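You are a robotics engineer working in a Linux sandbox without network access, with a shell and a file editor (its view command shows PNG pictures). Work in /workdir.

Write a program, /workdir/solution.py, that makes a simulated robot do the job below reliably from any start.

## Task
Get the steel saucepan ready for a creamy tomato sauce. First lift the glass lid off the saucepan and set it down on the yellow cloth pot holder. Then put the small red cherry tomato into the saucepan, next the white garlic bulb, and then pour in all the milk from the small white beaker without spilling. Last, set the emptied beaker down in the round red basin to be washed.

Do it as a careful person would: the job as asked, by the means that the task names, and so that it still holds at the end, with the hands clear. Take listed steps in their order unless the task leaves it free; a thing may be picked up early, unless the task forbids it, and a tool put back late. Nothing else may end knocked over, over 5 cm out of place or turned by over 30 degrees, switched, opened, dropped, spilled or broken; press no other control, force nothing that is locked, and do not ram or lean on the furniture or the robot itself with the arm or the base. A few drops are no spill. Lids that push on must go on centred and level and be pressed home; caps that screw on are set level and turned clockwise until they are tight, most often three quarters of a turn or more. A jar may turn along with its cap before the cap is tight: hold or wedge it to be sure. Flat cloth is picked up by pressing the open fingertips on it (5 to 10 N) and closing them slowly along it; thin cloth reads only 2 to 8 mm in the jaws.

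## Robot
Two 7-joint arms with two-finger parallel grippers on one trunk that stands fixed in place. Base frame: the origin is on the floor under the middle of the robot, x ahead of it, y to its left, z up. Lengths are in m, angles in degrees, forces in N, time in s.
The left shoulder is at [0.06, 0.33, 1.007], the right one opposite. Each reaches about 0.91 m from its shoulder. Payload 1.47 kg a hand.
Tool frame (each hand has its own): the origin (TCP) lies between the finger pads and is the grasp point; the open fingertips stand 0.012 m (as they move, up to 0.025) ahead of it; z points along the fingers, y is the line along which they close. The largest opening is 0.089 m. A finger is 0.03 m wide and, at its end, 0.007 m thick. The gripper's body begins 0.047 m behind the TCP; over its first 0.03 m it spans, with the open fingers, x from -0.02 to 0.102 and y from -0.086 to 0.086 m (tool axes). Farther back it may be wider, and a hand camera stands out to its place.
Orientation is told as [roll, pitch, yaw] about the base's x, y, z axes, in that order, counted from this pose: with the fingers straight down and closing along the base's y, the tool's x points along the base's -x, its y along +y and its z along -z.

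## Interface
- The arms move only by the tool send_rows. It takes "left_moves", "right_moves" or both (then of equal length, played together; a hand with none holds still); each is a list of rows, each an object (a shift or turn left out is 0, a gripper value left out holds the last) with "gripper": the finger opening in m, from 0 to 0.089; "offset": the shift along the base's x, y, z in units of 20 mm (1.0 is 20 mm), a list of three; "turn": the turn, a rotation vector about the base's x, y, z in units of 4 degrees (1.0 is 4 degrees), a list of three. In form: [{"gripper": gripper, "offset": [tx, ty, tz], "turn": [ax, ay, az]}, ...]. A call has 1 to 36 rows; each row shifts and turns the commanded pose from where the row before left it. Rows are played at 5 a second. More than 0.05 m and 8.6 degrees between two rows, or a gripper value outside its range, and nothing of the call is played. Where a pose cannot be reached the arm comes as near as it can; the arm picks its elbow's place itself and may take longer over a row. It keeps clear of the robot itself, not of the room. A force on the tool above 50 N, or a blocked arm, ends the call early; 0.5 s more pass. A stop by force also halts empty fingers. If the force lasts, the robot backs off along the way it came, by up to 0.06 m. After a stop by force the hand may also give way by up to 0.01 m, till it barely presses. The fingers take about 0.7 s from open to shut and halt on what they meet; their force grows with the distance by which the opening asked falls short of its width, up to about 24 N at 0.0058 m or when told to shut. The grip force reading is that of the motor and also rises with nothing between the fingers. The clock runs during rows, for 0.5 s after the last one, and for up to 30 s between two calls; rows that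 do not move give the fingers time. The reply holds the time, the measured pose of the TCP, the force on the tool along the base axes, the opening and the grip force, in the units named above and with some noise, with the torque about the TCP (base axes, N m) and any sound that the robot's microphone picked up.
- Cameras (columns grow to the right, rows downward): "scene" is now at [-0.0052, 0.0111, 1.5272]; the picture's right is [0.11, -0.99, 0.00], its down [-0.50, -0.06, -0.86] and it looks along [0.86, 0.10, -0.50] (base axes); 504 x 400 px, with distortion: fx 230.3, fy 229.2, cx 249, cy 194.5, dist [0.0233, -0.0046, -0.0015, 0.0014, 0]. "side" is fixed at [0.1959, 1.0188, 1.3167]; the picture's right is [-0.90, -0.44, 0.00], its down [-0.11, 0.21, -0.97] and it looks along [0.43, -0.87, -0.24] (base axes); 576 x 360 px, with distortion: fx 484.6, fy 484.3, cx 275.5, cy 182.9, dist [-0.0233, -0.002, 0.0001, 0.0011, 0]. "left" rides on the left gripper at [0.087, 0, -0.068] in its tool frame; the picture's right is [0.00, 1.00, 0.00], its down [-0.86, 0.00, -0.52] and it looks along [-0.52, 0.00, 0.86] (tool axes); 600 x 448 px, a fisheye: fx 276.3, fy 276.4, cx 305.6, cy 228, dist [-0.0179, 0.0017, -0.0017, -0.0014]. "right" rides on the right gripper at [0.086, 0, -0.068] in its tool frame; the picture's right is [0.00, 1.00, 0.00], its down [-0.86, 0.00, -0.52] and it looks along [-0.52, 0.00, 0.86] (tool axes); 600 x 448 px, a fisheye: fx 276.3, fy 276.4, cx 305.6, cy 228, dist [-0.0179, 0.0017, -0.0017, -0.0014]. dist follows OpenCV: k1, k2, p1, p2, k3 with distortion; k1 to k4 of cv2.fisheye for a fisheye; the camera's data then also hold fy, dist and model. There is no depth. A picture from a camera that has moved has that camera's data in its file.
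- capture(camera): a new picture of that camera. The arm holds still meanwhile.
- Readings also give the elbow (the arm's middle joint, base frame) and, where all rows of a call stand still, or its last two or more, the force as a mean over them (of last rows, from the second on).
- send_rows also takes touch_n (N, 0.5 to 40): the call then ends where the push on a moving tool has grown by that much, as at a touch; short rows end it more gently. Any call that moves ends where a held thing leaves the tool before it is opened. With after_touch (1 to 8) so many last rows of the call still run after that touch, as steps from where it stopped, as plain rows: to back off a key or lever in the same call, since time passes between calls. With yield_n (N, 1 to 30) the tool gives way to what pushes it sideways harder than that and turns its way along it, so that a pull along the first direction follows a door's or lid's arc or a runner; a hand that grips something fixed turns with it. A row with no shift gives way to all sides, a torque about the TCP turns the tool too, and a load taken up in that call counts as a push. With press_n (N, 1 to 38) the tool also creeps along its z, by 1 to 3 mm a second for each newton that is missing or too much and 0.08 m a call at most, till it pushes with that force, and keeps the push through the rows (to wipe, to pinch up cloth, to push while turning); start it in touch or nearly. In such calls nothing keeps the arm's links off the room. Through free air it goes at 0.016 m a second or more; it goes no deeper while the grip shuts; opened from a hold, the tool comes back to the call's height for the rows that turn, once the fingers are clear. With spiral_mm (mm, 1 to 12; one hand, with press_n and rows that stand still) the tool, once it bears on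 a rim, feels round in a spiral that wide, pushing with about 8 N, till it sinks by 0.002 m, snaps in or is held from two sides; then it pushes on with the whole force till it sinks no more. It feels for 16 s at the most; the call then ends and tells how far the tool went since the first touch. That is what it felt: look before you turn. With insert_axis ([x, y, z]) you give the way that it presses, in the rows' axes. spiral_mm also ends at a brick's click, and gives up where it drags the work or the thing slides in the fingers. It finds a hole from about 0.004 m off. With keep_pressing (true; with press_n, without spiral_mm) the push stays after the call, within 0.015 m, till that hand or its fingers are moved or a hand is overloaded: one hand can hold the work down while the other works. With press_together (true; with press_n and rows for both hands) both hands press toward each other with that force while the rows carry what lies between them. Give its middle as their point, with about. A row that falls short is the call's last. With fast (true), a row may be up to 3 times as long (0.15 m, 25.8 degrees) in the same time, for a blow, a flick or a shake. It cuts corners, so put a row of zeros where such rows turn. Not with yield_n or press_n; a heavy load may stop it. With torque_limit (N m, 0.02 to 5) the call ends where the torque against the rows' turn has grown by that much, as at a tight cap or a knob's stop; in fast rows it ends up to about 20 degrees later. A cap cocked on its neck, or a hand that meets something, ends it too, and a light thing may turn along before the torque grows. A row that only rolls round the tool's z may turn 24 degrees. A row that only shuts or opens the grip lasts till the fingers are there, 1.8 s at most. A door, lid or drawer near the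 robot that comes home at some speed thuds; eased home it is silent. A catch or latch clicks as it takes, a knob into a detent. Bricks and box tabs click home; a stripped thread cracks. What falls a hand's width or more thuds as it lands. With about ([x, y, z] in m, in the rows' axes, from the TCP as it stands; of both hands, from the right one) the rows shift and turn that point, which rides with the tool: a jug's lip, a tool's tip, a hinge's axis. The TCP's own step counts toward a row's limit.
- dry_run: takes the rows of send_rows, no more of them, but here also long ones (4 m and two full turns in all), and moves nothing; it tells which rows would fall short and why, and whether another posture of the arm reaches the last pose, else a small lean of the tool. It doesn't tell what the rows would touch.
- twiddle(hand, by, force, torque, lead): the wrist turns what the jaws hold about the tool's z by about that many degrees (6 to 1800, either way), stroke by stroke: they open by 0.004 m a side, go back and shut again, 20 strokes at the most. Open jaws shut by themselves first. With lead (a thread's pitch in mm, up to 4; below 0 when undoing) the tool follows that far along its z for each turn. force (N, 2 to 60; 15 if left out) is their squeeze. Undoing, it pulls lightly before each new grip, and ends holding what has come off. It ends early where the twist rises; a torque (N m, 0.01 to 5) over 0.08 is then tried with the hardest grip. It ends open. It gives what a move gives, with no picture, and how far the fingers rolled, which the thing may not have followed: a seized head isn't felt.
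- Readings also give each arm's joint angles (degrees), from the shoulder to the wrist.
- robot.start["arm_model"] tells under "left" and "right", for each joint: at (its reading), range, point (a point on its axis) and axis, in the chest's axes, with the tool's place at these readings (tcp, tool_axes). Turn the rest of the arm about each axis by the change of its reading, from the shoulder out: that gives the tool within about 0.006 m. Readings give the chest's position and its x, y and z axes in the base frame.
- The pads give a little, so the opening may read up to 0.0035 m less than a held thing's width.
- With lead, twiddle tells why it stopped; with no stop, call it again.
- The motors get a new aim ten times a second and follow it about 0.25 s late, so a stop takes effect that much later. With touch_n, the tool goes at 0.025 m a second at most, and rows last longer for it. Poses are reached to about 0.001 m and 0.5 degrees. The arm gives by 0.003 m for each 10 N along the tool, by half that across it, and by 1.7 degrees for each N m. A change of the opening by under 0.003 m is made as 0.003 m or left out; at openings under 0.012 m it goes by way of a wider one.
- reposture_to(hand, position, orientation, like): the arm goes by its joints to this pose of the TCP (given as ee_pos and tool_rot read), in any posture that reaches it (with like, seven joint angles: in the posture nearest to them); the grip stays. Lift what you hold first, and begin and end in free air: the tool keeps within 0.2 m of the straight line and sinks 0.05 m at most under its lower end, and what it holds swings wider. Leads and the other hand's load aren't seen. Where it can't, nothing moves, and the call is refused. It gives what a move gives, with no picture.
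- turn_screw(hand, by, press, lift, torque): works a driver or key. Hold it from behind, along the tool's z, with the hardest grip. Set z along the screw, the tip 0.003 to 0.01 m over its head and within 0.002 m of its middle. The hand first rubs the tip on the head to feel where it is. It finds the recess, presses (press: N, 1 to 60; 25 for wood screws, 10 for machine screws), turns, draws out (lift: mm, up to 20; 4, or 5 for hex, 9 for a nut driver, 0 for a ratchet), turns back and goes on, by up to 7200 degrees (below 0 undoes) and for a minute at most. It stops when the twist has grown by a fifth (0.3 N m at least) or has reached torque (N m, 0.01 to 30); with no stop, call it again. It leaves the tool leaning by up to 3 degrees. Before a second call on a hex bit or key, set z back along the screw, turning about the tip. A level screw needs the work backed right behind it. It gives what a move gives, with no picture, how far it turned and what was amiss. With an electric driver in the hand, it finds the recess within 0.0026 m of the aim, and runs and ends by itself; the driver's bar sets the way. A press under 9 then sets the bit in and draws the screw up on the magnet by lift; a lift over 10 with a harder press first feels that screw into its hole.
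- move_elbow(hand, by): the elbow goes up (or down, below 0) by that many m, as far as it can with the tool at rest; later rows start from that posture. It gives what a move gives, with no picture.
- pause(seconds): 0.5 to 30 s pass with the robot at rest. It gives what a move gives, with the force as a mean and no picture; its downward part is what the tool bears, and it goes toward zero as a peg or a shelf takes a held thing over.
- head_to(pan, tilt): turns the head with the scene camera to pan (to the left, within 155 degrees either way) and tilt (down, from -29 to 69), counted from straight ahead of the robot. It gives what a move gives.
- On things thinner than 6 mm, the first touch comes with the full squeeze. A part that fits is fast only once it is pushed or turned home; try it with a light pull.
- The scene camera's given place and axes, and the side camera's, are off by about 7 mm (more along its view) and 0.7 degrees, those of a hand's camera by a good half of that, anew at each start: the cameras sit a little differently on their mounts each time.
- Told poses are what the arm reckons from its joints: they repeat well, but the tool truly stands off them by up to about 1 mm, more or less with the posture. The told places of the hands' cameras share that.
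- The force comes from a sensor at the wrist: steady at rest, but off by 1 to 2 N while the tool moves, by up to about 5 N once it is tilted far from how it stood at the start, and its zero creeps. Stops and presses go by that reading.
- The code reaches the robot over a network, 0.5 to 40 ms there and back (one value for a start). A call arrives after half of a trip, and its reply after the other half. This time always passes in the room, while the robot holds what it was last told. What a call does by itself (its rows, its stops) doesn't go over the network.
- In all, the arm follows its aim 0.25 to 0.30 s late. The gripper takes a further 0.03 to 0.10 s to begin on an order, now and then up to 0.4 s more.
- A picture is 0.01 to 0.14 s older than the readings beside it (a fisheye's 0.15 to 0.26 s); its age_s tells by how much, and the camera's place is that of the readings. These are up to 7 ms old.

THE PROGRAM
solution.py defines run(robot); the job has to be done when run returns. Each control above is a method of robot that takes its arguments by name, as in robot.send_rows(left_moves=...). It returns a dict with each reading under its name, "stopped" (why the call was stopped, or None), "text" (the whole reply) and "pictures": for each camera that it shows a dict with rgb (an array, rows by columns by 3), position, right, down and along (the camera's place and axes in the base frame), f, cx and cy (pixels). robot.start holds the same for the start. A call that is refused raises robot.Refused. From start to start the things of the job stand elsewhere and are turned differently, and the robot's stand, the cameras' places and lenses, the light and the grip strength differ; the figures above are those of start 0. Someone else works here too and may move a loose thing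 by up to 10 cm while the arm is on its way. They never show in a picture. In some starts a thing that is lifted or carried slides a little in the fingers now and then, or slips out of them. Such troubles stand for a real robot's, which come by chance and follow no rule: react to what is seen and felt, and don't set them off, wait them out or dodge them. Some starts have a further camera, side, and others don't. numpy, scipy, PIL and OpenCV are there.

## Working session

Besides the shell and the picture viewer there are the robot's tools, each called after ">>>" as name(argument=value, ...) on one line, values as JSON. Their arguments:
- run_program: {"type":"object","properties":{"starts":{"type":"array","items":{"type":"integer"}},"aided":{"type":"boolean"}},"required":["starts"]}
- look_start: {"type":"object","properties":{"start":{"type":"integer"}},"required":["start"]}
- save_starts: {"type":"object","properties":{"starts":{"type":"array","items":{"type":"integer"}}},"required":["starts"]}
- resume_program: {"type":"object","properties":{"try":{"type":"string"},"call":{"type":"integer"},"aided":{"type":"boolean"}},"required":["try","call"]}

Start 0 reads:
clock: 0.0
left_ee_pos: [0.2668, 0.5392, 1.2835]
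left_tool_rot: [0.0, 0.0, 0.0]
left_force: [0.0, 0.0, 0.0]
left_moment: [0.0, 0.0, 0.0]
left_width: 0.0887
left_grip_force: 0.1
left_joint angles: [-52.0, -19.4, 4.2, 81.3, 1.6, 118.1, 132.8]
left_elbow: [0.0329, 0.2898, 1.301]
right_ee_pos: [0.3554, -0.165, 1.244]
right_tool_rot: [0.0, 0.0, 0.0]
right_force: [0.0, 0.0, 0.0]
right_moment: [0.0, 0.0, 0.0]
right_width: 0.0887
right_grip_force: 0.1
right_joint angles: [69.6, -20.0, -27.8, 86.8, -9.8, 110.7, -140.2]
right_elbow: [0.0632, -0.3908, 1.2979]
chest position: [0.0002, 0.0, 1.0069]
chest axes: [[1.0, 0.0, 0.0], [0.0, 1.0, 0.0], [0.0, 0.0, 1.0]]
head pan, tilt: [6.6, 30.2]
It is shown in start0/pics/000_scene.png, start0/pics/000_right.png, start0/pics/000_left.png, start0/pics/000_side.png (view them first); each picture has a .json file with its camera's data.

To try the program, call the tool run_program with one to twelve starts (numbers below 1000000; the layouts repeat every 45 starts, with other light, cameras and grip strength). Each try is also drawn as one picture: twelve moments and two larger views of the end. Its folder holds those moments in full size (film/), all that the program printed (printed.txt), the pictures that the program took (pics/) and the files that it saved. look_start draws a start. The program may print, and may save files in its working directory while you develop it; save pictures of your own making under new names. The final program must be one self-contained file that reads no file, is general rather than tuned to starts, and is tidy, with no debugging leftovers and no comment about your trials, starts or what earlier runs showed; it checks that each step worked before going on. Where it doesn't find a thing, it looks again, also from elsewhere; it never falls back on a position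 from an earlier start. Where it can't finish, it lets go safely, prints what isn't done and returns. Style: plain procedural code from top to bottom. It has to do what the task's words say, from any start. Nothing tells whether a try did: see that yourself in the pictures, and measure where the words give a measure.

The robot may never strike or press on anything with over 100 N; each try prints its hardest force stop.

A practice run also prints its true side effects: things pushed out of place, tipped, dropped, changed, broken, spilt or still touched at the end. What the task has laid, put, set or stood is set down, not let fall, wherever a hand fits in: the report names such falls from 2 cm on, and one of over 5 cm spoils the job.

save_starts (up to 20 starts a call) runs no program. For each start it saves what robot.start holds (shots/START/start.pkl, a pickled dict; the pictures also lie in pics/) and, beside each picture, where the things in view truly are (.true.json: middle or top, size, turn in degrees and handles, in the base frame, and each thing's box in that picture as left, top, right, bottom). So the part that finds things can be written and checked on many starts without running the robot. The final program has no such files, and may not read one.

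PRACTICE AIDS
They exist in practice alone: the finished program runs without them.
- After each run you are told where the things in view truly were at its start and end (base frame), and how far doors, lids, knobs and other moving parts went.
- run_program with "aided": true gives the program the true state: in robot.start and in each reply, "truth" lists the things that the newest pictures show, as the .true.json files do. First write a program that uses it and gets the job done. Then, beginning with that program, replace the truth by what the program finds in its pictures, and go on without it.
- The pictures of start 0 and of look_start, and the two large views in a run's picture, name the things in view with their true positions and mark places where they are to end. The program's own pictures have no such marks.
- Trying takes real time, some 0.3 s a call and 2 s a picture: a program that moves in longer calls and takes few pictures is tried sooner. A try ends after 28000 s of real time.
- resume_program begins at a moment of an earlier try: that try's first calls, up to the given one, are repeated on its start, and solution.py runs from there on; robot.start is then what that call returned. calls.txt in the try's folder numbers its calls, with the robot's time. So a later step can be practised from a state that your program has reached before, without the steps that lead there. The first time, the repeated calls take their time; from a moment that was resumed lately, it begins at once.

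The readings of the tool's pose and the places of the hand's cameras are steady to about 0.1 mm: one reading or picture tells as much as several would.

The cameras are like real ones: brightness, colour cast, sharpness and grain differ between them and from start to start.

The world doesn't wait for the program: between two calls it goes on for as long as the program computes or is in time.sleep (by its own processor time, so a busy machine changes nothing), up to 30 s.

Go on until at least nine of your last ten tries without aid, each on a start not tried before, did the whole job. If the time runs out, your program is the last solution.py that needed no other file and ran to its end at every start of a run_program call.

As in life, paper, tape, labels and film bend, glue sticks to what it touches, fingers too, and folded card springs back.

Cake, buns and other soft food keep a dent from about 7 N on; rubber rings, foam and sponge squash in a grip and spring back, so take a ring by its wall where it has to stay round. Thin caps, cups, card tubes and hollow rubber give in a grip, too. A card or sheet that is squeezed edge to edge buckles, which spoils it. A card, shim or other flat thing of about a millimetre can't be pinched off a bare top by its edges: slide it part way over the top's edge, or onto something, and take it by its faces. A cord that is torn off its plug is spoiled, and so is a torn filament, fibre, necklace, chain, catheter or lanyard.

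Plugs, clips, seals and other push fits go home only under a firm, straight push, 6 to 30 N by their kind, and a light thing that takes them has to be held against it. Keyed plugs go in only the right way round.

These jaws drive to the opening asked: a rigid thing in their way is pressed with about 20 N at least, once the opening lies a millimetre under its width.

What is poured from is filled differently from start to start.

```bash
cd /workdir; ls -laR . | head -50; for f in start0/pics/*.json; do echo $f; cat $f; echo; done; nproc; free -g; python3 -c "import cv2, scipy, numpy; print(cv2.__version__, scipy.__version__, numpy.__version__)"; pip list 2>/dev/null
```

```text
.:
total 16
drwxr-xr-x  4 agent agent 4096 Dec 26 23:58 .
drwxr-xr-x 22 root  root  4096 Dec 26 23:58 ..
drwxr-xr-x  2 agent agent 4096 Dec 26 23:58 pics
drwxr-xr-x  3 agent agent 4096 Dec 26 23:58 start0

./pics:
total 8
drwxr-xr-x 2 agent agent 4096 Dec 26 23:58 .
drwxr-xr-x 4 agent agent 4096 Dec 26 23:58 ..

./start0:
total 12
drwxr-xr-x 3 agent agent 4096 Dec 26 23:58 .
drwxr-xr-x 4 agent agent 4096 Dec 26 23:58 ..
drwxr-xr-x 2 agent agent 4096 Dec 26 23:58 pics

./start0/pics:
total 1340
drwxr-xr-x 2 agent agent   4096 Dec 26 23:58 .
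drwxr-xr-x 3 agent agent   4096 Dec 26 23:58 ..
-rw-r--r-- 1 agent agent    272 Jan  1  1970 000_left.json
-rw-r--r-- 1 agent agent 335459 Jan  1  1970 000_left.png
-rw-r--r-- 1 agent agent    276 Jan  1  1970 000_right.json
-rw-r--r-- 1 agent agent 420644 Jan  1  1970 000_right.png
-rw-r--r-- 1 agent agent    278 Jan  1  1970 000_scene.json
-rw-r--r-- 1 agent agent 317031 Jan  1  1970 000_scene.png
-rw-r--r-- 1 agent agent    277 Jan  1  1970 000_side.json
-rw-r--r-- 1 agent agent 268535 Jan  1  1970 000_side.png
start0/pics/000_left.json
{"position": [0.18, 0.539, 1.3514], "right": [-0.0014, 1.0, -0.0023], "down": [0.8554, 0.0024, 0.5179], "along": [0.5179, -0.0012, -0.8554], "f": 276.3, "cx": 305.6, "cy": 228.0, "fy": 276.4, "dist": [-0.0179, 0.0017, -0.0017, -0.0014], "model": "fisheye", "age_s": 0.248}
start0/pics/000_right.json
{"position": [0.2696, -0.1651, 1.3111], "right": [-0.0013, 1.0, -0.0013], "down": [0.8558, 0.0018, 0.5174], "along": [0.5174, -0.0004, -0.8558], "f": 276.3, "cx": 305.6, "cy": 228.0, "fy": 276.4, "dist": [-0.0179, 0.0017, -0.0017, -0.0014], "model": "fisheye", "age_s": 0.239}
start0/pics/000_scene.json
{"position": [-0.0052, 0.0111, 1.5272], "right": [0.1145, -0.9934, 0.0], "down": [-0.4999, -0.0576, -0.8642], "along": [0.8585, 0.0989, -0.5032], "f": 230.3, "cx": 249.0, "cy": 194.5, "fy": 229.2, "dist": [0.0233, -0.0046, -0.0015, 0.0014, 0], "model": "radial", "age_s": 0.021}
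start0/pics/000_side.json
{"position": [0.1959, 1.0188, 1.3167], "right": [-0.8976, -0.4408, 0.0], "down": [-0.1052, 0.2141, -0.9711], "along": [0.4281, -0.8717, -0.2385], "f": 484.6, "cx": 275.5, "cy": 182.9, "fy": 484.3, "dist": [-0.0233, -0.002, 0.0001, 0.0011, 0], "model": "radial", "age_s": 0.029}
2
               total        used        free      shared  buff/cache   available
Mem:               3           0           3           0           0           3
Swap:              0           0           0
4.12.0 1.16.1 2.3.5
```

View /workdir/start0/pics/000_scene.png

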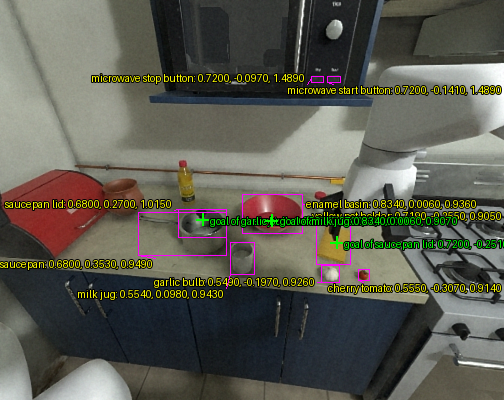

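View /workdir/start0/pics/000_right.png

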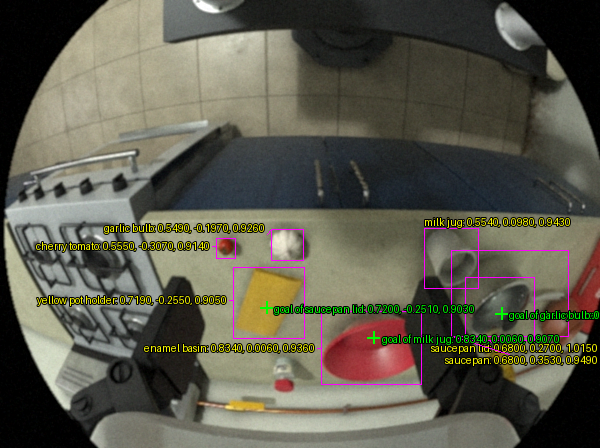

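View /workdir/start0/pics/000_left.png

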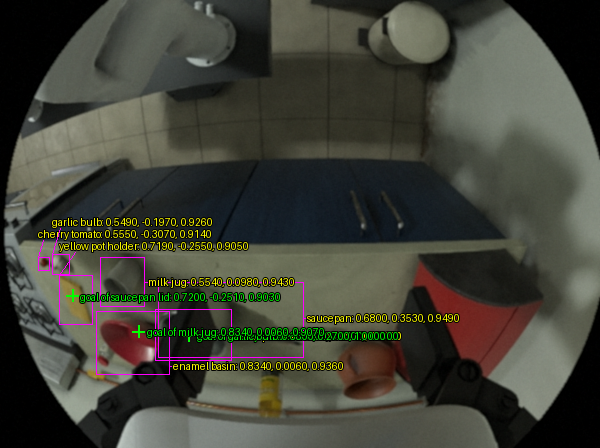

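View /workdir/start0/pics/000_side.png

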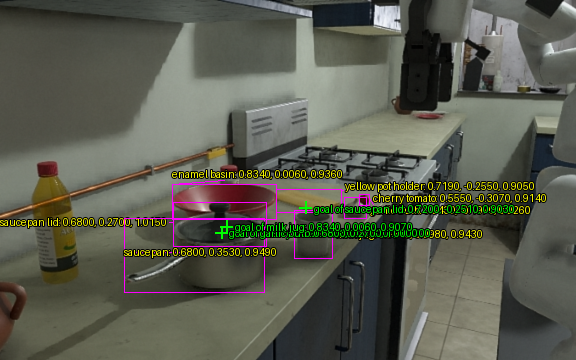

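>>> save_starts(starts=[0,1,2,3,4,5,6,7,8,9,10,11,12,13,14,15,16,17,18,19])

```text
shots/0: start.pkl, pics/000_scene.true.json, pics/000_right.true.json, pics/000_left.true.json, pics/000_side.true.json
shots/1: start.pkl, pics/000_scene.true.json, pics/000_right.true.json, pics/000_left.true.json, pics/000_side.true.json
shots/2: start.pkl, pics/000_scene.true.json, pics/000_right.true.json, pics/000_left.true.json, pics/000_side.true.json
shots/3: start.pkl, pics/000_scene.true.json, pics/000_right.true.json, pics/000_left.true.json, pics/000_side.true.json
shots/4: start.pkl, pics/000_scene.true.json, pics/000_right.true.json, pics/000_left.true.json, pics/000_side.true.json
shots/5: start.pkl, pics/000_scene.true.json, pics/000_right.true.json, pics/000_left.true.json, pics/000_side.true.json
shots/6: start.pkl, pics/000_scene.true.json, pics/000_right.true.json, pics/000_left.true.json, pics/000_side.true.json
shots/7: start.pkl, pics/000_scene.true.json, pics/000_right.true.json, pics/000_left.true.json, pics/000_side.true.json
shots/8: start.pkl, pics/000_scene.true.json, pics/000_right.true.json, pics/000_left.true.json, pics/000_side.true.json
shots/9: start.pkl, pics/000_scene.true.json, pics/000_right.true.json, pics/000_left.true.json, pics/000_side.true.json
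shots/10: start.pkl, pics/000_scene.true.json, pics/000_right.true.json, pics/000_left.true.json, pics/000_side.true.json
shots/11: start.pkl, pics/000_scene.true.json, pics/000_right.true.json, pics/000_left.true.json, pics/000_side.true.json
shots/12: start.pkl, pics/000_scene.true.json, pics/000_right.true.json, pics/000_left.true.json, pics/000_side.true.json
shots/13: start.pkl, pics/000_scene.true.json, pics/000_right.true.json, pics/000_left.true.json, pics/000_side.true.json
shots/14: start.pkl, pics/000_scene.true.json, pics/000_right.true.json, pics/000_left.true.json, pics/000_side.true.json
shots/15: start.pkl, pics/000_scene.true.json, pics/000_right.true.json, pics/000_left.true.json, pics/000_side.true.json
shots/16: start.pkl, pics/000_scene.true.json, pics/000_right.true.json, pics/000_left.true.json, pics/000_side.true.json
shots/17: start.pkl, pics/000_scene.true.json, pics/000_right.true.json, pics/000_left.true.json, pics/000_side.true.json
shots/18: start.pkl, pics/000_scene.true.json, pics/000_right.true.json, pics/000_left.true.json, pics/000_side.true.json
shots/19: start.pkl, pics/000_scene.true.json, pics/000_right.true.json, pics/000_left.true.json, pics/000_side.true.json
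```

>>> save_starts(starts=[20,21,22,23,24,25,26,27,28,29,30,31,32,33,34,35,36,37,38,39])

```text
shots/20: start.pkl, pics/000_scene.true.json, pics/000_right.true.json, pics/000_left.true.json, pics/000_side.true.json
shots/21: start.pkl, pics/000_scene.true.json, pics/000_right.true.json, pics/000_left.true.json, pics/000_side.true.json
shots/22: start.pkl, pics/000_scene.true.json, pics/000_right.true.json, pics/000_left.true.json, pics/000_side.true.json
shots/23: start.pkl, pics/000_scene.true.json, pics/000_right.true.json, pics/000_left.true.json, pics/000_side.true.json
shots/24: start.pkl, pics/000_scene.true.json, pics/000_right.true.json, pics/000_left.true.json, pics/000_side.true.json
shots/25: start.pkl, pics/000_scene.true.json, pics/000_right.true.json, pics/000_left.true.json, pics/000_side.true.json
shots/26: start.pkl, pics/000_scene.true.json, pics/000_right.true.json, pics/000_left.true.json, pics/000_side.true.json
shots/27: start.pkl, pics/000_scene.true.json, pics/000_right.true.json, pics/000_left.true.json, pics/000_side.true.json
shots/28: start.pkl, pics/000_scene.true.json, pics/000_right.true.json, pics/000_left.true.json, pics/000_side.true.json
shots/29: start.pkl, pics/000_scene.true.json, pics/000_right.true.json, pics/000_left.true.json, pics/000_side.true.json
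shots/30: start.pkl, pics/000_scene.true.json, pics/000_right.true.json, pics/000_left.true.json, pics/000_side.true.json
shots/31: start.pkl, pics/000_scene.true.json, pics/000_right.true.json, pics/000_left.true.json, pics/000_side.true.json
shots/32: start.pkl, pics/000_scene.true.json, pics/000_right.true.json, pics/000_left.true.json, pics/000_side.true.json
shots/33: start.pkl, pics/000_scene.true.json, pics/000_right.true.json, pics/000_left.true.json, pics/000_side.true.json
shots/34: start.pkl, pics/000_scene.true.json, pics/000_right.true.json, pics/000_left.true.json, pics/000_side.true.json
shots/35: start.pkl, pics/000_scene.true.json, pics/000_right.true.json, pics/000_left.true.json, pics/000_side.true.json
shots/36: start.pkl, pics/000_scene.true.json, pics/000_right.true.json, pics/000_left.true.json, pics/000_side.true.json
shots/37: start.pkl, pics/000_scene.true.json, pics/000_right.true.json, pics/000_left.true.json, pics/000_side.true.json
shots/38: start.pkl, pics/000_scene.true.json, pics/000_right.true.json, pics/000_left.true.json, pics/000_side.true.json
shots/39: start.pkl, pics/000_scene.true.json, pics/000_right.true.json, pics/000_left.true.json, pics/000_side.true.json
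```

```bash
cd /workdir; ls -R shots/0; cat shots/0/pics/000_scene.true.json; echo; python3 -c "
import pickle
s=pickle.load(open('shots/0/start.pkl','rb'))
for k,v in s.items():
    if k=='pictures':
        for c,p in v.items(): print(c,{a:(b if a!='rgb' else b.shape) for a,b in p.items()})
    else: print(k,repr(v))
"
```

```text
shots/0:
pics
start.pkl

shots/0/pics:
000_left.json
000_left.png
000_left.true.json
000_right.json
000_right.png
000_right.true.json
000_scene.json
000_scene.png
000_scene.true.json
000_side.json
000_side.png
000_side.true.json
{"time_s": 0.0, "things": [{"name": "saucepan lid", "centre": [0.68, 0.27, 1.015], "size": [0.18, 0.18, 0.058], "yaw": 0.0, "tilt": 0, "foot_top_z": [0.986, 1.045], "handles": [[0.68, 0.27, 1.038]], "box": [178, 209, 226, 237]}, {"name": "yellow pot holder", "centre": [0.719, -0.255, 0.905], "corners": [[0.643, -0.168, 0.903], [0.611, -0.263, 0.903], [0.797, -0.332, 0.903], [0.83, -0.238, 0.903]], "top_z": 0.911, "own_corners": [[0.797, -0.332, 0.903], [0.797, -0.331, 0.909], [0.612, -0.259, 0.909], [0.611, -0.263, 0.903]], "lies_open": 0.58, "box": [316, 225, 350, 264]}, {"name": "cherry tomato", "centre": [0.555, -0.307, 0.914], "size": [0.03, 0.03, 0.027], "yaw": 55.0, "tilt": 0, "foot_top_z": [0.9, 0.927], "box": [358, 269, 369, 280]}, {"name": "saucepan", "centre": [0.68, 0.353, 0.949], "size": [0.344, 0.178, 0.097], "yaw": 90.0, "tilt": 0, "foot_top_z": [0.9, 0.997], "handles": [[0.68, 0.463, 0.985]], "box": [138, 212, 226, 255]}, {"name": "garlic bulb", "centre": [0.549, -0.197, 0.926], "size": [0.056, 0.056, 0.051], "yaw": -58.0, "tilt": 0, "foot_top_z": [0.9, 0.951], "box": [321, 265, 339, 282]}, {"name": "milk jug", "centre": [0.554, 0.098, 0.943], "size": [0.076, 0.076, 0.085], "yaw": -171.0, "tilt": 0, "foot_top_z":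 [0.9, 0.985], "box": [230, 242, 254, 274]}, {"name": "enamel basin", "centre": [0.834, 0.006, 0.936], "size": [0.26, 0.26, 0.072], "yaw": 91.0, "tilt": 0, "foot_top_z": [0.9, 0.972], "box": [242, 194, 302, 233]}, {"name": "microwave start button", "centre": [0.72, -0.141, 1.489], "handles": [[0.718, -0.141, 1.489]], "moves": "slides", "axis": [1.0, 0.0, 0.0], "now": -0.0, "shut_open": [0.0, 0.002], "box": [327, 76, 340, 82]}, {"name": "microwave stop button", "centre": [0.72, -0.097, 1.489], "handles": [[0.718, -0.097, 1.489]], "moves": "slides", "axis": [1.0, 0.0, 0.0], "now": -0.0, "shut_open": [0.0, 0.002], "box": [311, 76, 323, 82]}]}
stopped None
text 'clock: 0.0\nleft_ee_pos: [0.2668, 0.5392, 1.2835]\nleft_tool_rot: [0.0, 0.0, 0.0]\nleft_force: [0.0, 0.0, 0.0]\nleft_moment: [0.0, 0.0, 0.0]\nleft_width: 0.0887\nleft_grip_force: 0.1\nleft_joint angles: [-52.0, -19.4, 4.2, 81.3, 1.6, 118.1, 132.8]\nleft_elbow: [0.0329, 0.2898, 1.301]\nright_ee_pos: [0.3554, -0.165, 1.244]\nright_tool_rot: [0.0, 0.0, 0.0]\nright_force: [0.0, 0.0, 0.0]\nright_moment: [0.0, 0.0, 0.0]\nright_width: 0.0887\nright_grip_force: 0.1\nright_joint angles: [69.6, -20.0, -27.8, 86.8, -9.8, 110.7, -140.2]\nright_elbow: [0.0632, -0.3908, 1.2979]\nchest position: [0.0002, 0.0, 1.0069]\nchest axes: [[1.0, 0.0, 0.0], [0.0, 1.0, 0.0], [0.0, 0.0, 1.0]]\nhead pan, tilt: [6.6, 30.2]'
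clock 0.0
left_ee_pos [0.2668, 0.5392, 1.2835]
left_tool_rot [0.0, 0.0, 0.0]
left_force [0.0, 0.0, 0.0]
left_moment [0.0, 0.0, 0.0]
left_width 0.0887
left_grip_force 0.1
left_joint angles [-52.0, -19.4, 4.2, 81.3, 1.6, 118.1, 132.8]
left_elbow [0.0329, 0.2898, 1.301]
right_ee_pos [0.3554, -0.165, 1.244]
right_tool_rot [0.0, 0.0, 0.0]
right_force [0.0, 0.0, 0.0]
right_moment [0.0, 0.0, 0.0]
right_width 0.0887
right_grip_force 0.1
right_joint angles [69.6, -20.0, -27.8, 86.8, -9.8, 110.7, -140.2]
right_elbow [0.0632, -0.3908, 1.2979]
chest position [0.0002, 0.0, 1.0069]
chest axes [[1.0, 0.0, 0.0], [0.0, 1.0, 0.0], [0.0, 0.0, 1.0]]
head pan, tilt [6.6, 30.2]
scene {'position': array([-0.0052,  0.0111,  1.5272]), 'right': array([ 0.1145, -0.9934,  0.    ]), 'down': array([-0.4999, -0.0576, -0.8642]), 'along': array([ 0.8585,  0.0989, -0.5032]), 'f': 230.3, 'cx': 249.0, 'cy': 194.5, 'fy': 229.2, 'dist': array([ 0.0233, -0.0046, -0.0015,  0.0014,  0.    ]), 'model': 'radial', 'age_s': 0.021, 'rgb': (400, 504, 3)}
right {'position': array([ 0.2696, -0.1651,  1.3111]), 'right': array([-0.0013,  1.    , -0.0013]), 'down': array([0.8558, 0.0018, 0.5174]), 'along': array([ 5.174e-01, -4.000e-04, -8.558e-01]), 'f': 276.3, 'cx': 305.6, 'cy': 228.0, 'fy': 276.4, 'dist': array([-0.0179,  0.0017, -0.0017, -0.0014]), 'model': 'fisheye', 'age_s': 0.239, 'rgb': (448, 600, 3)}
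left {'position': array([0.18  , 0.539 , 1.3514]), 'right': array([-0.0014,  1.    , -0.0023]), 'down': array([0.8554, 0.0024, 0.5179]), 'along': array([ 0.5179, -0.0012, -0.8554]), 'f': 276.3, 'cx': 305.6, 'cy': 228.0, 'fy': 276.4, 'dist': array([-0.0179,  0.0017, -0.0017, -0.0014]), 'model': 'fisheye', 'age_s': 0.248, 'rgb': (448, 600, 3)}
side {'position': array([0.1959, 1.0188, 1.3167]), 'right': array([-0.8976, -0.4408,  0.    ]), 'down': array([-0.1052,  0.2141, -0.9711]), 'along': array([ 0.4281, -0.8717, -0.2385]), 'f': 484.6, 'cx': 275.5, 'cy': 182.9, 'fy': 484.3, 'dist': array([-0.0233, -0.002 ,  0.0001,  0.0011,  0.    ]), 'model': 'radial', 'age_s': 0.029, 'rgb': (360, 576, 3)}
arm_model {'left': {'at': [-51.97, -19.44, 4.21, 81.27, 1.63, 118.12, 132.76], 'range': [[-175.0, 175.0], [-116.0, 118.0], [-175.0, 175.0], [-3.0, 181.0], [-175.0, 175.0], [-95.0, 178.0], [-175.0, 175.0]], 'point': [[0.06, 0.33, 0.0], [0.06, 0.33, 0.0], [-0.0001, 0.2532, 0.2763], [0.0334, 0.2897, 0.2937], [0.2152, 0.4833, 0.5234], [0.2152, 0.4833, 0.5234], [0.2668, 0.539, 0.4264]], 'axis': [[0.0, 0.0, -1.0], [-0.7877, 0.616, 0.0], [0.2051, 0.2622, -0.943], [-0.743, 0.6689, 0.0244], [-0.5986, -0.6478, -0.4712], [-0.7342, 0.6789, -0.0006], [-0.0004, 0.0005, 1.0]], 'slides': [False, False, False, False, False, False, False], 'tcp': [0.2669, 0.539, 0.2766], 'tool_axes': [[-1.0, 0.0, -0.0004], [0.0, 1.0, -0.0005], [0.0004, -0.0005, -1.0]]}, 'right': {'at': [69.64, -19.98, -27.78, 86.85, -9.77, 110.7, -140.16], 'range': [[-175.0, 175.0], [-116.0, 118.0], [-175.0, 175.0], [-3.0, 181.0], [-175.0, 175.0], [-95.0, 178.0], [-175.0, 175.0]], 'point': [[0.06, -0.33, 0.0], [0.06, -0.33, 0.0], [0.0252, -0.4239, 0.2754], [0.0633, -0.3914, 0.2912], [0.2971, -0.2137, 0.4838], [0.2971, -0.2137, 0.4838],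 [0.3555, -0.165, 0.3868]], 'axis': [[0.0, 0.0, 1.0], [-0.9375, 0.3479, 0.0], [-0.1189, -0.3203, 0.9398], [-0.6771, 0.7184, 0.1592], [0.7186, 0.5989, 0.3535], [-0.6404, 0.768, 0.0005], [-0.0003, 0.0004, -1.0]], 'slides': [False, False, False, False, False, False, False], 'tcp': [0.3554, -0.165, 0.237], 'tool_axes': [[-1.0, 0.0003, 0.0003], [0.0003, 1.0, 0.0004], [-0.0003, 0.0004, -1.0]]}}
```

>>> save_starts(starts=[40,41,42,43,44])

```text
shots/40: start.pkl, pics/000_scene.true.json, pics/000_right.true.json, pics/000_left.true.json, pics/000_side.true.json
shots/41: start.pkl, pics/000_scene.true.json, pics/000_right.true.json, pics/000_left.true.json, pics/000_side.true.json
shots/42: start.pkl, pics/000_scene.true.json, pics/000_right.true.json, pics/000_left.true.json, pics/000_side.true.json
shots/43: start.pkl, pics/000_scene.true.json, pics/000_right.true.json, pics/000_left.true.json, pics/000_side.true.json
shots/44: start.pkl, pics/000_scene.true.json, pics/000_right.true.json, pics/000_left.true.json, pics/000_side.true.json
```

```bash
cd /workdir; mkdir -p dev; cat > dev/tab.py <<'E'
import json,glob,pickle,os
for s in range(45):
    T={}
    for f in glob.glob(f'shots/{s}/pics/*.true.json'):
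        for t in json.load(open(f))['things']: T[t['name']]=t
    if not T: continue
    st=pickle.load(open(f'shots/{s}/start.pkl','rb'))
    print(s,list(st['pictures']),st['left_ee_pos'],st['right_ee_pos'],st['head pan, tilt'],st['chest position'])
    for n,t in sorted(T.items()):
        if 'stop button' in n: continue
        print('   ',n,t['centre'],t.get('size'),t.get('yaw'),t.get('foot_top_z'),t.get('handles'),t.get('corners',''))
E
python3 dev/tab.py | head -150
```

```text
0 ['scene', 'right', 'left', 'side'] [0.2668, 0.5392, 1.2835] [0.3554, -0.165, 1.244] [6.6, 30.2] [0.0002, 0.0, 1.0069]
    cherry tomato [0.555, -0.307, 0.914] [0.03, 0.03, 0.027] 55.0 [0.9, 0.927] None 
    enamel basin [0.834, 0.006, 0.936] [0.26, 0.26, 0.072] 91.0 [0.9, 0.972] None 
    garlic bulb [0.549, -0.197, 0.926] [0.056, 0.056, 0.051] -58.0 [0.9, 0.951] None 
    microwave start button [0.72, -0.141, 1.489] None None None [[0.718, -0.141, 1.489]] 
    milk jug [0.554, 0.098, 0.943] [0.076, 0.076, 0.085] -171.0 [0.9, 0.985] None 
    saucepan [0.68, 0.353, 0.949] [0.344, 0.178, 0.097] 90.0 [0.9, 0.997] [[0.68, 0.463, 0.985]] 
    saucepan lid [0.68, 0.27, 1.015] [0.18, 0.18, 0.058] 0.0 [0.986, 1.045] [[0.68, 0.27, 1.038]] 
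    yellow pot holder [0.719, -0.255, 0.905] None None None None [[0.643, -0.168, 0.903], [0.611, -0.263, 0.903], [0.797, -0.332, 0.903], [0.83, -0.238, 0.903]]
1 ['scene', 'right', 'left', 'side'] [0.2708, 0.5346, 1.2843] [0.3505, -0.1753, 1.244] [4.7, 33.6] [0.0001, -0.0003, 1.007]
    cherry tomato [0.55, -0.346, 0.914] [0.03, 0.03, 0.027] -166.0 [0.9, 0.927] None 
    enamel basin [0.806, -0.002, 0.936] [0.26, 0.26, 0.072] -13.0 [0.9, 0.972] None 
    garlic bulb [0.563, -0.245, 0.926] [0.056, 0.056, 0.051] -142.0 [0.9, 0.951] None 
    microwave start button [0.72, -0.141, 1.489] None None None [[0.718, -0.141, 1.489]] 
    milk jug [0.546, 0.085, 0.943] [0.076, 0.076, 0.085] -177.0 [0.9, 0.985] None 
    saucepan [0.68, 0.353, 0.949] [0.344, 0.178, 0.097] 90.0 [0.9, 0.997] [[0.68, 0.463, 0.985]] 
    saucepan lid [0.68, 0.27, 1.015] [0.18, 0.18, 0.058] 0.0 [0.986, 1.045] [[0.68, 0.27, 1.038]] 
    yellow pot holder [0.719, -0.255, 0.905] None None None None [[0.643, -0.168, 0.903], [0.611, -0.263, 0.903], [0.797, -0.332, 0.903], [0.83, -0.238, 0.903]]
2 ['scene', 'right', 'left', 'side'] [0.2857, 0.5183, 1.2767] [0.2737, -0.1669, 1.2885] [1.1, 38.8] [0.0, -0.0002, 1.007]
    cherry tomato [0.581, -0.226, 0.914] [0.03, 0.03, 0.027] 62.0 [0.9, 0.927] None 
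    enamel basin [0.81, -0.103, 0.936] [0.26, 0.26, 0.072] -94.0 [0.9, 0.972] None 
    garlic bulb [0.582, -0.131, 0.926] [0.056, 0.056, 0.051] -176.0 [0.9, 0.951] None 
    milk jug [0.568, 0.02, 0.943] [0.076, 0.076, 0.085] 174.0 [0.9, 0.985] None 
    saucepan [0.68, 0.253, 0.949] [0.344, 0.178, 0.097] 90.0 [0.9, 0.997] [[0.68, 0.363, 0.985]] 
    saucepan lid [0.68, 0.17, 1.015] [0.18, 0.18, 0.058] 0.0 [0.986, 1.045] [[0.68, 0.17, 1.038]] 
    yellow pot holder [0.719, -0.355, 0.905] None None None None [[0.643, -0.268, 0.903], [0.611, -0.363, 0.903], [0.797, -0.432, 0.903], [0.83, -0.338, 0.903]]
3 ['scene', 'right', 'left', 'side'] [0.2614, 0.5436, 1.2442] [0.3559, -0.1627, 1.2441] [3.5, 31.1] [0.0001, 0.0, 1.007]
    cherry tomato [0.544, -0.261, 0.914] [0.03, 0.03, 0.027] 101.0 [0.9, 0.927] None 
    enamel basin [0.76, 0.0, 0.936] [0.26, 0.26, 0.072] 0.0 [0.9, 0.972] None 
    garlic bulb [0.54, -0.023, 0.926] [0.056, 0.056, 0.051] 92.0 [0.9, 0.951] None 
    microwave start button [0.72, -0.141, 1.489] None None None [[0.718, -0.141, 1.489]] 
    milk jug [0.538, 0.069, 0.943] [0.076, 0.076, 0.085] -86.0 [0.9, 0.985] None 
    saucepan [0.68, 0.353, 0.949] [0.344, 0.178, 0.097] 90.0 [0.9, 0.997] [[0.68, 0.463, 0.985]] 
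    saucepan lid [0.68, 0.27, 1.015] [0.18, 0.18, 0.058] 0.0 [0.986, 1.045] [[0.68, 0.27, 1.038]] 
    yellow pot holder [0.719, -0.255, 0.905] None None None None [[0.643, -0.168, 0.903], [0.611, -0.263, 0.903], [0.797, -0.332, 0.903], [0.83, -0.238, 0.903]]
4 ['scene', 'right', 'left', 'side'] [0.2436, 0.559, 1.2442] [0.3086, -0.0858, 1.2442] [7.4, 35.1] [0.0, 0.0001, 1.0071]
    cherry tomato [0.584, -0.257, 0.914] [0.03, 0.03, 0.027] 20.0 [0.9, 0.927] None 
    enamel basin [0.777, 0.028, 0.936] [0.26, 0.26, 0.072] 174.0 [0.9, 0.972] None 
    garlic bulb [0.584, 0.059, 0.926] [0.056, 0.056, 0.051] 174.0 [0.9, 0.951] None 
    milk jug [0.547, 0.168, 0.943] [0.076, 0.076, 0.085] 101.0 [0.9, 0.985] None 
    saucepan [0.68, 0.403, 0.949] [0.344, 0.178, 0.097] 90.0 [0.9, 0.997] [[0.68, 0.513, 0.985]] 
    saucepan lid [0.68, 0.32, 1.015] [0.18, 0.18, 0.058] 0.0 [0.986, 1.045] [[0.68, 0.32, 1.038]] 
    yellow pot holder [0.719, -0.205, 0.905] None None None None [[0.643, -0.118, 0.903], [0.611, -0.213, 0.903], [0.797, -0.282, 0.903], [0.83, -0.188, 0.903]]
5 ['scene', 'right', 'left', 'side'] [0.2678, 0.5374, 1.2852] [0.3715, -0.1246, 1.2443] [3.2, 34.3] [-0.0, -0.0, 1.0071]
    cherry tomato [0.56, -0.029, 0.914] [0.03, 0.03, 0.027] -130.0 [0.9, 0.927] None 
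    enamel basin [0.809, -0.051, 0.936] [0.26, 0.26, 0.072] -8.0 [0.9, 0.972] None 
    garlic bulb [0.568, -0.103, 0.926] [0.056, 0.056, 0.051] 78.0 [0.9, 0.951] None 
    milk jug [0.577, 0.044, 0.943] [0.076, 0.076, 0.085] 180.0 [0.9, 0.985] None 
    saucepan [0.68, 0.303, 0.949] [0.344, 0.178, 0.097] 90.0 [0.9, 0.997] [[0.68, 0.413, 0.985]] 
    saucepan lid [0.68, 0.22, 1.015] [0.18, 0.18, 0.058] 0.0 [0.986, 1.045] [[0.68, 0.22, 1.038]] 
    yellow pot holder [0.719, -0.305, 0.905] None None None None [[0.643, -0.218, 0.903], [0.611, -0.313, 0.903], [0.797, -0.382, 0.903], [0.83, -0.288, 0.903]]
6 ['scene', 'right', 'left', 'side'] [0.2737, 0.5315, 1.2746] [0.2831, -0.1498, 1.3147] [5.2, 46.9] [0.0001, 0.0, 1.007]
    cherry tomato [0.602, -0.204, 0.914] [0.03, 0.03, 0.027] 103.0 [0.9, 0.927] None 
    enamel basin [0.821, -0.057, 0.936] [0.26, 0.26, 0.072] -93.0 [0.9, 0.972] None 
    garlic bulb [0.627, -0.092, 0.926] [0.056, 0.056, 0.051] 159.0 [0.9, 0.951] None 
    milk jug [0.614, 0.046, 0.943] [0.076, 0.076, 0.085] 14.0 [0.9, 0.985] None 
    saucepan [0.73, 0.303, 0.949] [0.344, 0.178, 0.097] 90.0 [0.9, 0.997] [[0.73, 0.413, 0.985]] 
    saucepan lid [0.73, 0.22, 1.015] [0.18, 0.18, 0.058] 0.0 [0.986, 1.045] [[0.73, 0.22, 1.038]] 
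    yellow pot holder [0.769, -0.305, 0.905] None None None None [[0.693, -0.218, 0.903], [0.661, -0.313, 0.903], [0.847, -0.382, 0.903], [0.88, -0.288, 0.903]]
7 ['scene', 'right', 'left', 'side'] [0.2732, 0.5321, 1.2436] [0.3746, -0.1144, 1.2434] [8.1, 45.5] [-0.0001, 0.0, 1.0069]
    cherry tomato [0.567, -0.233, 0.914] [0.03, 0.03, 0.027] 73.0 [0.9, 0.927] None 
    enamel basin [0.76, -0.05, 0.936] [0.26, 0.26, 0.072] 0.0 [0.9, 0.972] None 
    garlic bulb [0.549, -0.106, 0.926] [0.056, 0.056, 0.051] -97.0 [0.9, 0.951] None 
    microwave start button [0.72, -0.191, 1.489] None None None [[0.718, -0.191, 1.489]] 
    milk jug [0.55, 0.069, 0.943] [0.076, 0.076, 0.085] -17.0 [0.9, 0.985] None 
    saucepan [0.68, 0.303, 0.949] [0.344, 0.178, 0.097] 90.0 [0.9, 0.997] [[0.68, 0.413, 0.985]] 
    saucepan lid [0.68, 0.22, 1.015] [0.18, 0.18, 0.058] 0.0 [0.986, 1.045] [[0.68, 0.22, 1.038]] 
    yellow pot holder [0.719, -0.305, 0.905] None None None None [[0.643, -0.218, 0.903], [0.611, -0.313, 0.903], [0.797, -0.382, 0.903], [0.83, -0.288, 0.903]]
8 ['scene', 'right', 'left', 'side'] [0.3309, 0.2094, 1.244] [0.366, -0.1388, 1.2441] [12.4, 35.8] [-0.0001, 0.0, 1.0071]
    cherry tomato [0.549, -0.19, 0.914] [0.03, 0.03, 0.027] 156.0 [0.9, 0.927] None 
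    enamel basin [0.76, 0.0, 0.936] [0.26, 0.26, 0.072] 0.0 [0.9, 0.972] None 
    garlic bulb [0.554, 0.01, 0.926] [0.056, 0.056, 0.051] 157.0 [0.9, 0.951] None 
    microwave start button [0.72, -0.141, 1.489] None None None [[0.718, -0.141, 1.489]] 
    milk jug [0.57, 0.11, 0.943] [0.076, 0.076, 0.085] 0.0 [0.9, 0.985] None 
    saucepan [0.68, 0.353, 0.949] [0.344, 0.178, 0.097] 90.0 [0.9, 0.997] [[0.68, 0.463, 0.985]] 
    saucepan lid [0.68, 0.27, 1.015] [0.18, 0.18, 0.058] 0.0 [0.986, 1.045] [[0.68, 0.27, 1.038]] 
    yellow pot holder [0.719, -0.255, 0.905] None None None None [[0.643, -0.168, 0.903], [0.611, -0.263, 0.903], [0.797, -0.332, 0.903], [0.83, -0.238, 0.903]]
9 ['scene', 'right', 'left', 'side'] [0.2756, 0.5293, 1.2433] [0.2849, -0.1464, 1.3124] [-0.3, 36.6] [-0.0001, -0.0001, 1.007]
    cherry tomato [0.591, -0.149, 0.914] [0.03, 0.03, 0.027] 35.0 [0.9, 0.927] None 
    enamel basin [0.76, -0.05, 0.936] [0.26, 0.26, 0.072] 0.0 [0.9, 0.972] None 
    garlic bulb [0.548, -0.24, 0.926] [0.056, 0.056, 0.051] 101.0 [0.9, 0.951] None 
    milk jug [0.56, 0.046, 0.943] [0.076, 0.076, 0.085] 77.0 [0.9, 0.985] None 
    saucepan [0.68, 0.303, 0.949] [0.344, 0.178, 0.097] 90.0 [0.9, 0.997] [[0.68, 0.413, 0.985]] 
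    saucepan lid [0.68, 0.22, 1.015] [0.18, 0.18, 0.058] 0.0 [0.986, 1.045] [[0.68, 0.22, 1.038]] 
    yellow pot holder [0.719, -0.305, 0.905] None None None None [[0.643, -0.218, 0.903], [0.611, -0.313, 0.903], [0.797, -0.382, 0.903], [0.83, -0.288, 0.903]]
10 ['scene', 'right', 'left', 'side'] [0.2755, 0.5292, 1.2443] [0.2803, -0.1543, 1.2867] [4.4, 40.4] [-0.0, -0.0, 1.0068]
    cherry tomato [0.542, -0.248, 0.914] [0.03, 0.03, 0.027] -65.0 [0.9, 0.927] None 
    enamel basin [0.795, -0.03, 0.936] [0.26, 0.26, 0.072] 92.0 [0.9, 0.972] None 
    garlic bulb [0.536, -0.104, 0.926] [0.056, 0.056, 0.051] -12.0 [0.9, 0.951] None 
    milk jug [0.565, 0.011, 0.943] [0.076, 0.076, 0.085] 177.0 [0.9, 0.985] None 
    saucepan [0.68, 0.303, 0.949] [0.344, 0.178, 0.097] 90.0 [0.9, 0.997] [[0.68, 0.413, 0.985]] 
    saucepan lid [0.68, 0.22, 1.015] [0.18, 0.18, 0.058] 0.0 [0.986, 1.045] [[0.68, 0.22, 1.038]] 
    yellow pot holder [0.719, -0.305, 0.905] None None None None [[0.643, -0.218, 0.903], [0.611, -0.313, 0.903], [0.797, -0.382, 0.903], [0.83, -0.288, 0.903]]
11 ['scene', 'right', 'left', 'side'] [0.2788, 0.5262, 1.292] [0.3703, -0.1272, 1.2444] [-0.6, 44.8] [-0.0001, -0.0001, 1.007]
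    cherry tomato [0.622, 0.049, 0.914] [0.03, 0.03, 0.027] 59.0 [0.9, 0.927] None 
    enamel basin [0.817, -0.061, 0.936] [0.26, 0.26, 0.072] -98.0 [0.9, 0.972] None 
    garlic bulb [0.54, -0.287, 0.926] [0.056, 0.056, 0.051] 158.0 [0.9, 0.951] None 
    milk jug [0.565, -0.065, 0.943] [0.076, 0.076, 0.085] -59.0 [0.9, 0.985] None 
    saucepan [0.68, 0.303, 0.949] [0.344, 0.178, 0.097] 90.0 [0.9, 0.997] [[0.68, 0.413, 0.985]] 
    saucepan lid [0.68, 0.22, 1.015] [0.18, 0.18, 0.058] 0.0 [0.986, 1.045] [[0.68, 0.22, 1.038]] 
    yellow pot holder [0.719, -0.305, 0.905] None None None None [[0.643, -0.218, 0.903], [0.611, -0.313, 0.903], [0.797, -0.382, 0.903], [0.83, -0.288, 0.903]]
12 ['scene', 'right', 'left', 'side'] [0.2594, 0.5456, 1.2442] [0.3597, -0.1545, 1.244] [8.8, 46.6] [0.0001, -0.0001, 1.0071]
    cherry tomato [0.582, -0.186, 0.914] [0.03, 0.03, 0.027] -85.0 [0.9, 0.927] None 
    enamel basin [0.827, -0.004, 0.936] [0.26, 0.26, 0.072] 95.0 [0.9, 0.972] None 
    garlic bulb [0.61, -0.094, 0.926] [0.056, 0.056, 0.051] 161.0 [0.9, 0.951] None 
    microwave start button [0.72, -0.141, 1.489] None None None [[0.718, -0.141, 1.489]] 
    milk jug [0.544, 0.116, 0.943] [0.076, 0.076, 0.085] 118.0 [0.9, 0.985] None 
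    saucepan [0.68, 0.353, 0.949] [0.344, 0.178, 0.097] 90.0 [0.9, 0.997] [[0.68, 0.463, 0.985]] 
    saucepan lid [0.68, 0.27, 1.015] [0.18, 0.18, 0.058] 0.0 [0.986, 1.045] [[0.68, 0.27, 1.038]] 
    yellow pot holder [0.719, -0.255, 0.905] None None None None [[0.643, -0.168, 0.903], [0.611, -0.263, 0.903], [0.797, -0.332, 0.903], [0.83, -0.238, 0.903]]
13 ['scene', 'right', 'left', 'side'] [0.2761, 0.5289, 1.2442] [0.3052, -0.0978, 1.2732] [9.5, 40.5] [0.0002, 0.0, 1.0071]
    cherry tomato [0.584, -0.197, 0.914] [0.03, 0.03, 0.027] 0.0 [0.9, 0.927] None 
    enamel basin [0.789, -0.041, 0.936] [0.26, 0.26, 0.072] 10.0 [0.9, 0.972] None 
    garlic bulb [0.57, -0.128, 0.926] [0.056, 0.056, 0.051] 145.0 [0.9, 0.951] None 
    milk jug [0.548, 0.007, 0.943] [0.076, 0.076, 0.085] -1.0 [0.9, 0.985] None 
    saucepan [0.68, 0.303, 0.949] [0.344, 0.178, 0.097] 90.0 [0.9, 0.997] [[0.68, 0.413, 0.985]] 
    saucepan lid [0.68, 0.22, 1.015] [0.18, 0.18, 0.058] 0.0 [0.986, 1.045] [[0.68, 0.22, 1.038]] 
    yellow pot holder [0.719, -0.305, 0.905] None None None None [[0.643, -0.218, 0.903], [0.611, -0.313, 0.903], [0.797, -0.382, 0.903], [0.83, -0.288, 0.903]]
14 ['scene', 'right', 'left', 'side'] [0.1527, 0.6087, 1.244] [0.3189, 0.026, 1.2447] [42.0, 34.9] [0.0001, 0.0001, 1.007]
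    cherry tomato [0.643, 0.156, 0.914] [0.03, 0.03, 0.027] -171.0 [0.9, 0.927] None 
    enamel basin [0.631, 0.484, 0.936] [0.26, 0.26, 0.072] -37.0 [0.9, 0.972] None 
    garlic bulb [0.504, 0.281, 0.926] [0.056, 0.056, 0.051] -146.0 [0.9, 0.951] None 
    milk jug [0.397, 0.367, 0.943] [0.076, 0.076, 0.085] 45.0 [0.9, 0.985] None 
    saucepan [0.302, 0.66, 0.949] [0.344, 0.178, 0.097] 135.0 [0.9, 0.997] [[0.225, 0.737, 0.985]] 
    saucepan lid [0.361, 0.601, 1.015] [0.18, 0.18, 0.058] 45.0 [0.986, 1.045] [[0.361, 0.601, 1.038]] 
    yellow pot holder [0.759, 0.257, 0.905] None None None None [[0.644, 0.265, 0.903], [0.688, 0.175, 0.903], [0.869, 0.258, 0.903], [0.826, 0.347, 0.903]]
15 ['scene', 'right', 'left', 'side'] [0.2626, 0.5418, 1.2915] [0.3713, -0.1243, 1.2441] [7.4, 33.2] [-0.0, -0.0002, 1.007]
    cherry tomato [0.566, -0.286, 0.914] [0.03, 0.03, 0.027] -105.0 [0.9, 0.927] None 
    enamel basin [0.81, 0.023, 0.936] [0.26, 0.26, 0.072] 87.0 [0.9, 0.972] None 
    garlic bulb [0.589, -0.1, 0.926] [0.056, 0.056, 0.051] -73.0 [0.9, 0.951] None 
    microwave start button [0.72, -0.141, 1.489] None None None [[0.718, -0.141, 1.489]] 
    milk jug [0.551, 0.086, 0.943] [0.076, 0.076, 0.085] -155.0 [0.9, 0.985] None 
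    saucepan [0.68, 0.353, 0.949] [0.344, 0.178, 0.097] 90.0 [0.9, 0.997] [[0.68, 0.463, 0.985]] 
    saucepan lid [0.68, 0.27, 1.015] [0.18, 0.18, 0.058] 0.0 [0.986, 1.045] [[0.68, 0.27, 1.038]] 
    yellow pot holder [0.719, -0.255, 0.905] None None None None [[0.643, -0.168, 0.903], [0.611, -0.263, 0.903], [0.797, -0.332, 0.903], [0.83, -0.238, 0.903]]
16 ['scene', 'right', 'left', 'side'] [0.2972, 0.1199, 1.3016] [0.3459, -0.1839, 1.2439] [-1.0, 36.8] [-0.0, 0.0002, 1.007]
    cherry tomato [0.578, -0.27, 0.914] [0.03, 0.03, 0.027] 4.0 [0.9, 0.927] None 
    enamel basin [0.762, -0.075, 0.936] [0.26, 0.26, 0.072] 95.0 [0.9, 0.972] None 
    garlic bulb [0.565, -0.092, 0.926] [0.056, 0.056, 0.051] 135.0 [0.9, 0.951] None 
    milk jug [0.57, 0.01, 0.943] [0.076, 0.076, 0.085] 0.0 [0.9, 0.985] None 
    saucepan [0.68, 0.253, 0.949] [0.344, 0.178, 0.097] 90.0 [0.9, 0.997] [[0.68, 0.363, 0.985]] 
    saucepan lid [0.68, 0.17, 1.015] [0.18, 0.18, 0.058] 0.0 [0.986, 1.045] [[0.68, 0.17, 1.038]] 
    yellow pot holder [0.719, -0.355, 0.905] None None None None [[0.643, -0.268, 0.903], [0.611, -0.363, 0.903], [0.797, -0.432, 0.903], [0.83, -0.338, 0.903]]
17 ['scene', 'right', 'left', 'side'] [0.2791, 0.5256, 1.2442] [0.2858, -0.1448, 1.3056] [3.9, 31.3] [-0.0, 0.0001, 1.0069]
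    cherry tomato [0.577, -0.127, 0.914] [0.03, 0.03, 0.027] 117.0 [0.9, 0.927] None 
    enamel basin [0.76, -0.05, 0.936] [0.26, 0.26, 0.072] 0.0 [0.9, 0.972] None 
    garlic bulb [0.554, -0.274, 0.926] [0.056, 0.056, 0.051] 84.0 [0.9, 0.951] None 
    milk jug [0.567, 0.0, 0.943] [0.076, 0.076, 0.085] -114.0 [0.9, 0.985] None 
    saucepan [0.68, 0.303, 0.949] [0.344, 0.178, 0.097] 90.0 [0.9, 0.997] [[0.68, 0.413, 0.985]] 
    saucepan lid [0.68, 0.22, 1.015] [0.18, 0.18, 0.058] 0.0 [0.986, 1.045] [[0.68, 0.22, 1.038]] Traceback (most recent call last):
  File "/workdir/dev/tab.py", line 11, in <module>
    print('   ',n,t['centre'],t.get('size'),t.get('yaw'),t.get('foot_top_z'),t.get('handles'),t.get('corners',''))
    ~~~~~^^^^^^^^^^^^^^^^^^^^^^^^^^^^^^^^^^^^^^^^^^^^^^^^^^^^^^^^^^^^^^^^^^^^^^^^^^^^^^^^^^^^^^^^^^^^^^^^^^^^^^^^^
BrokenPipeError: [Errno 32] Broken pipe
```

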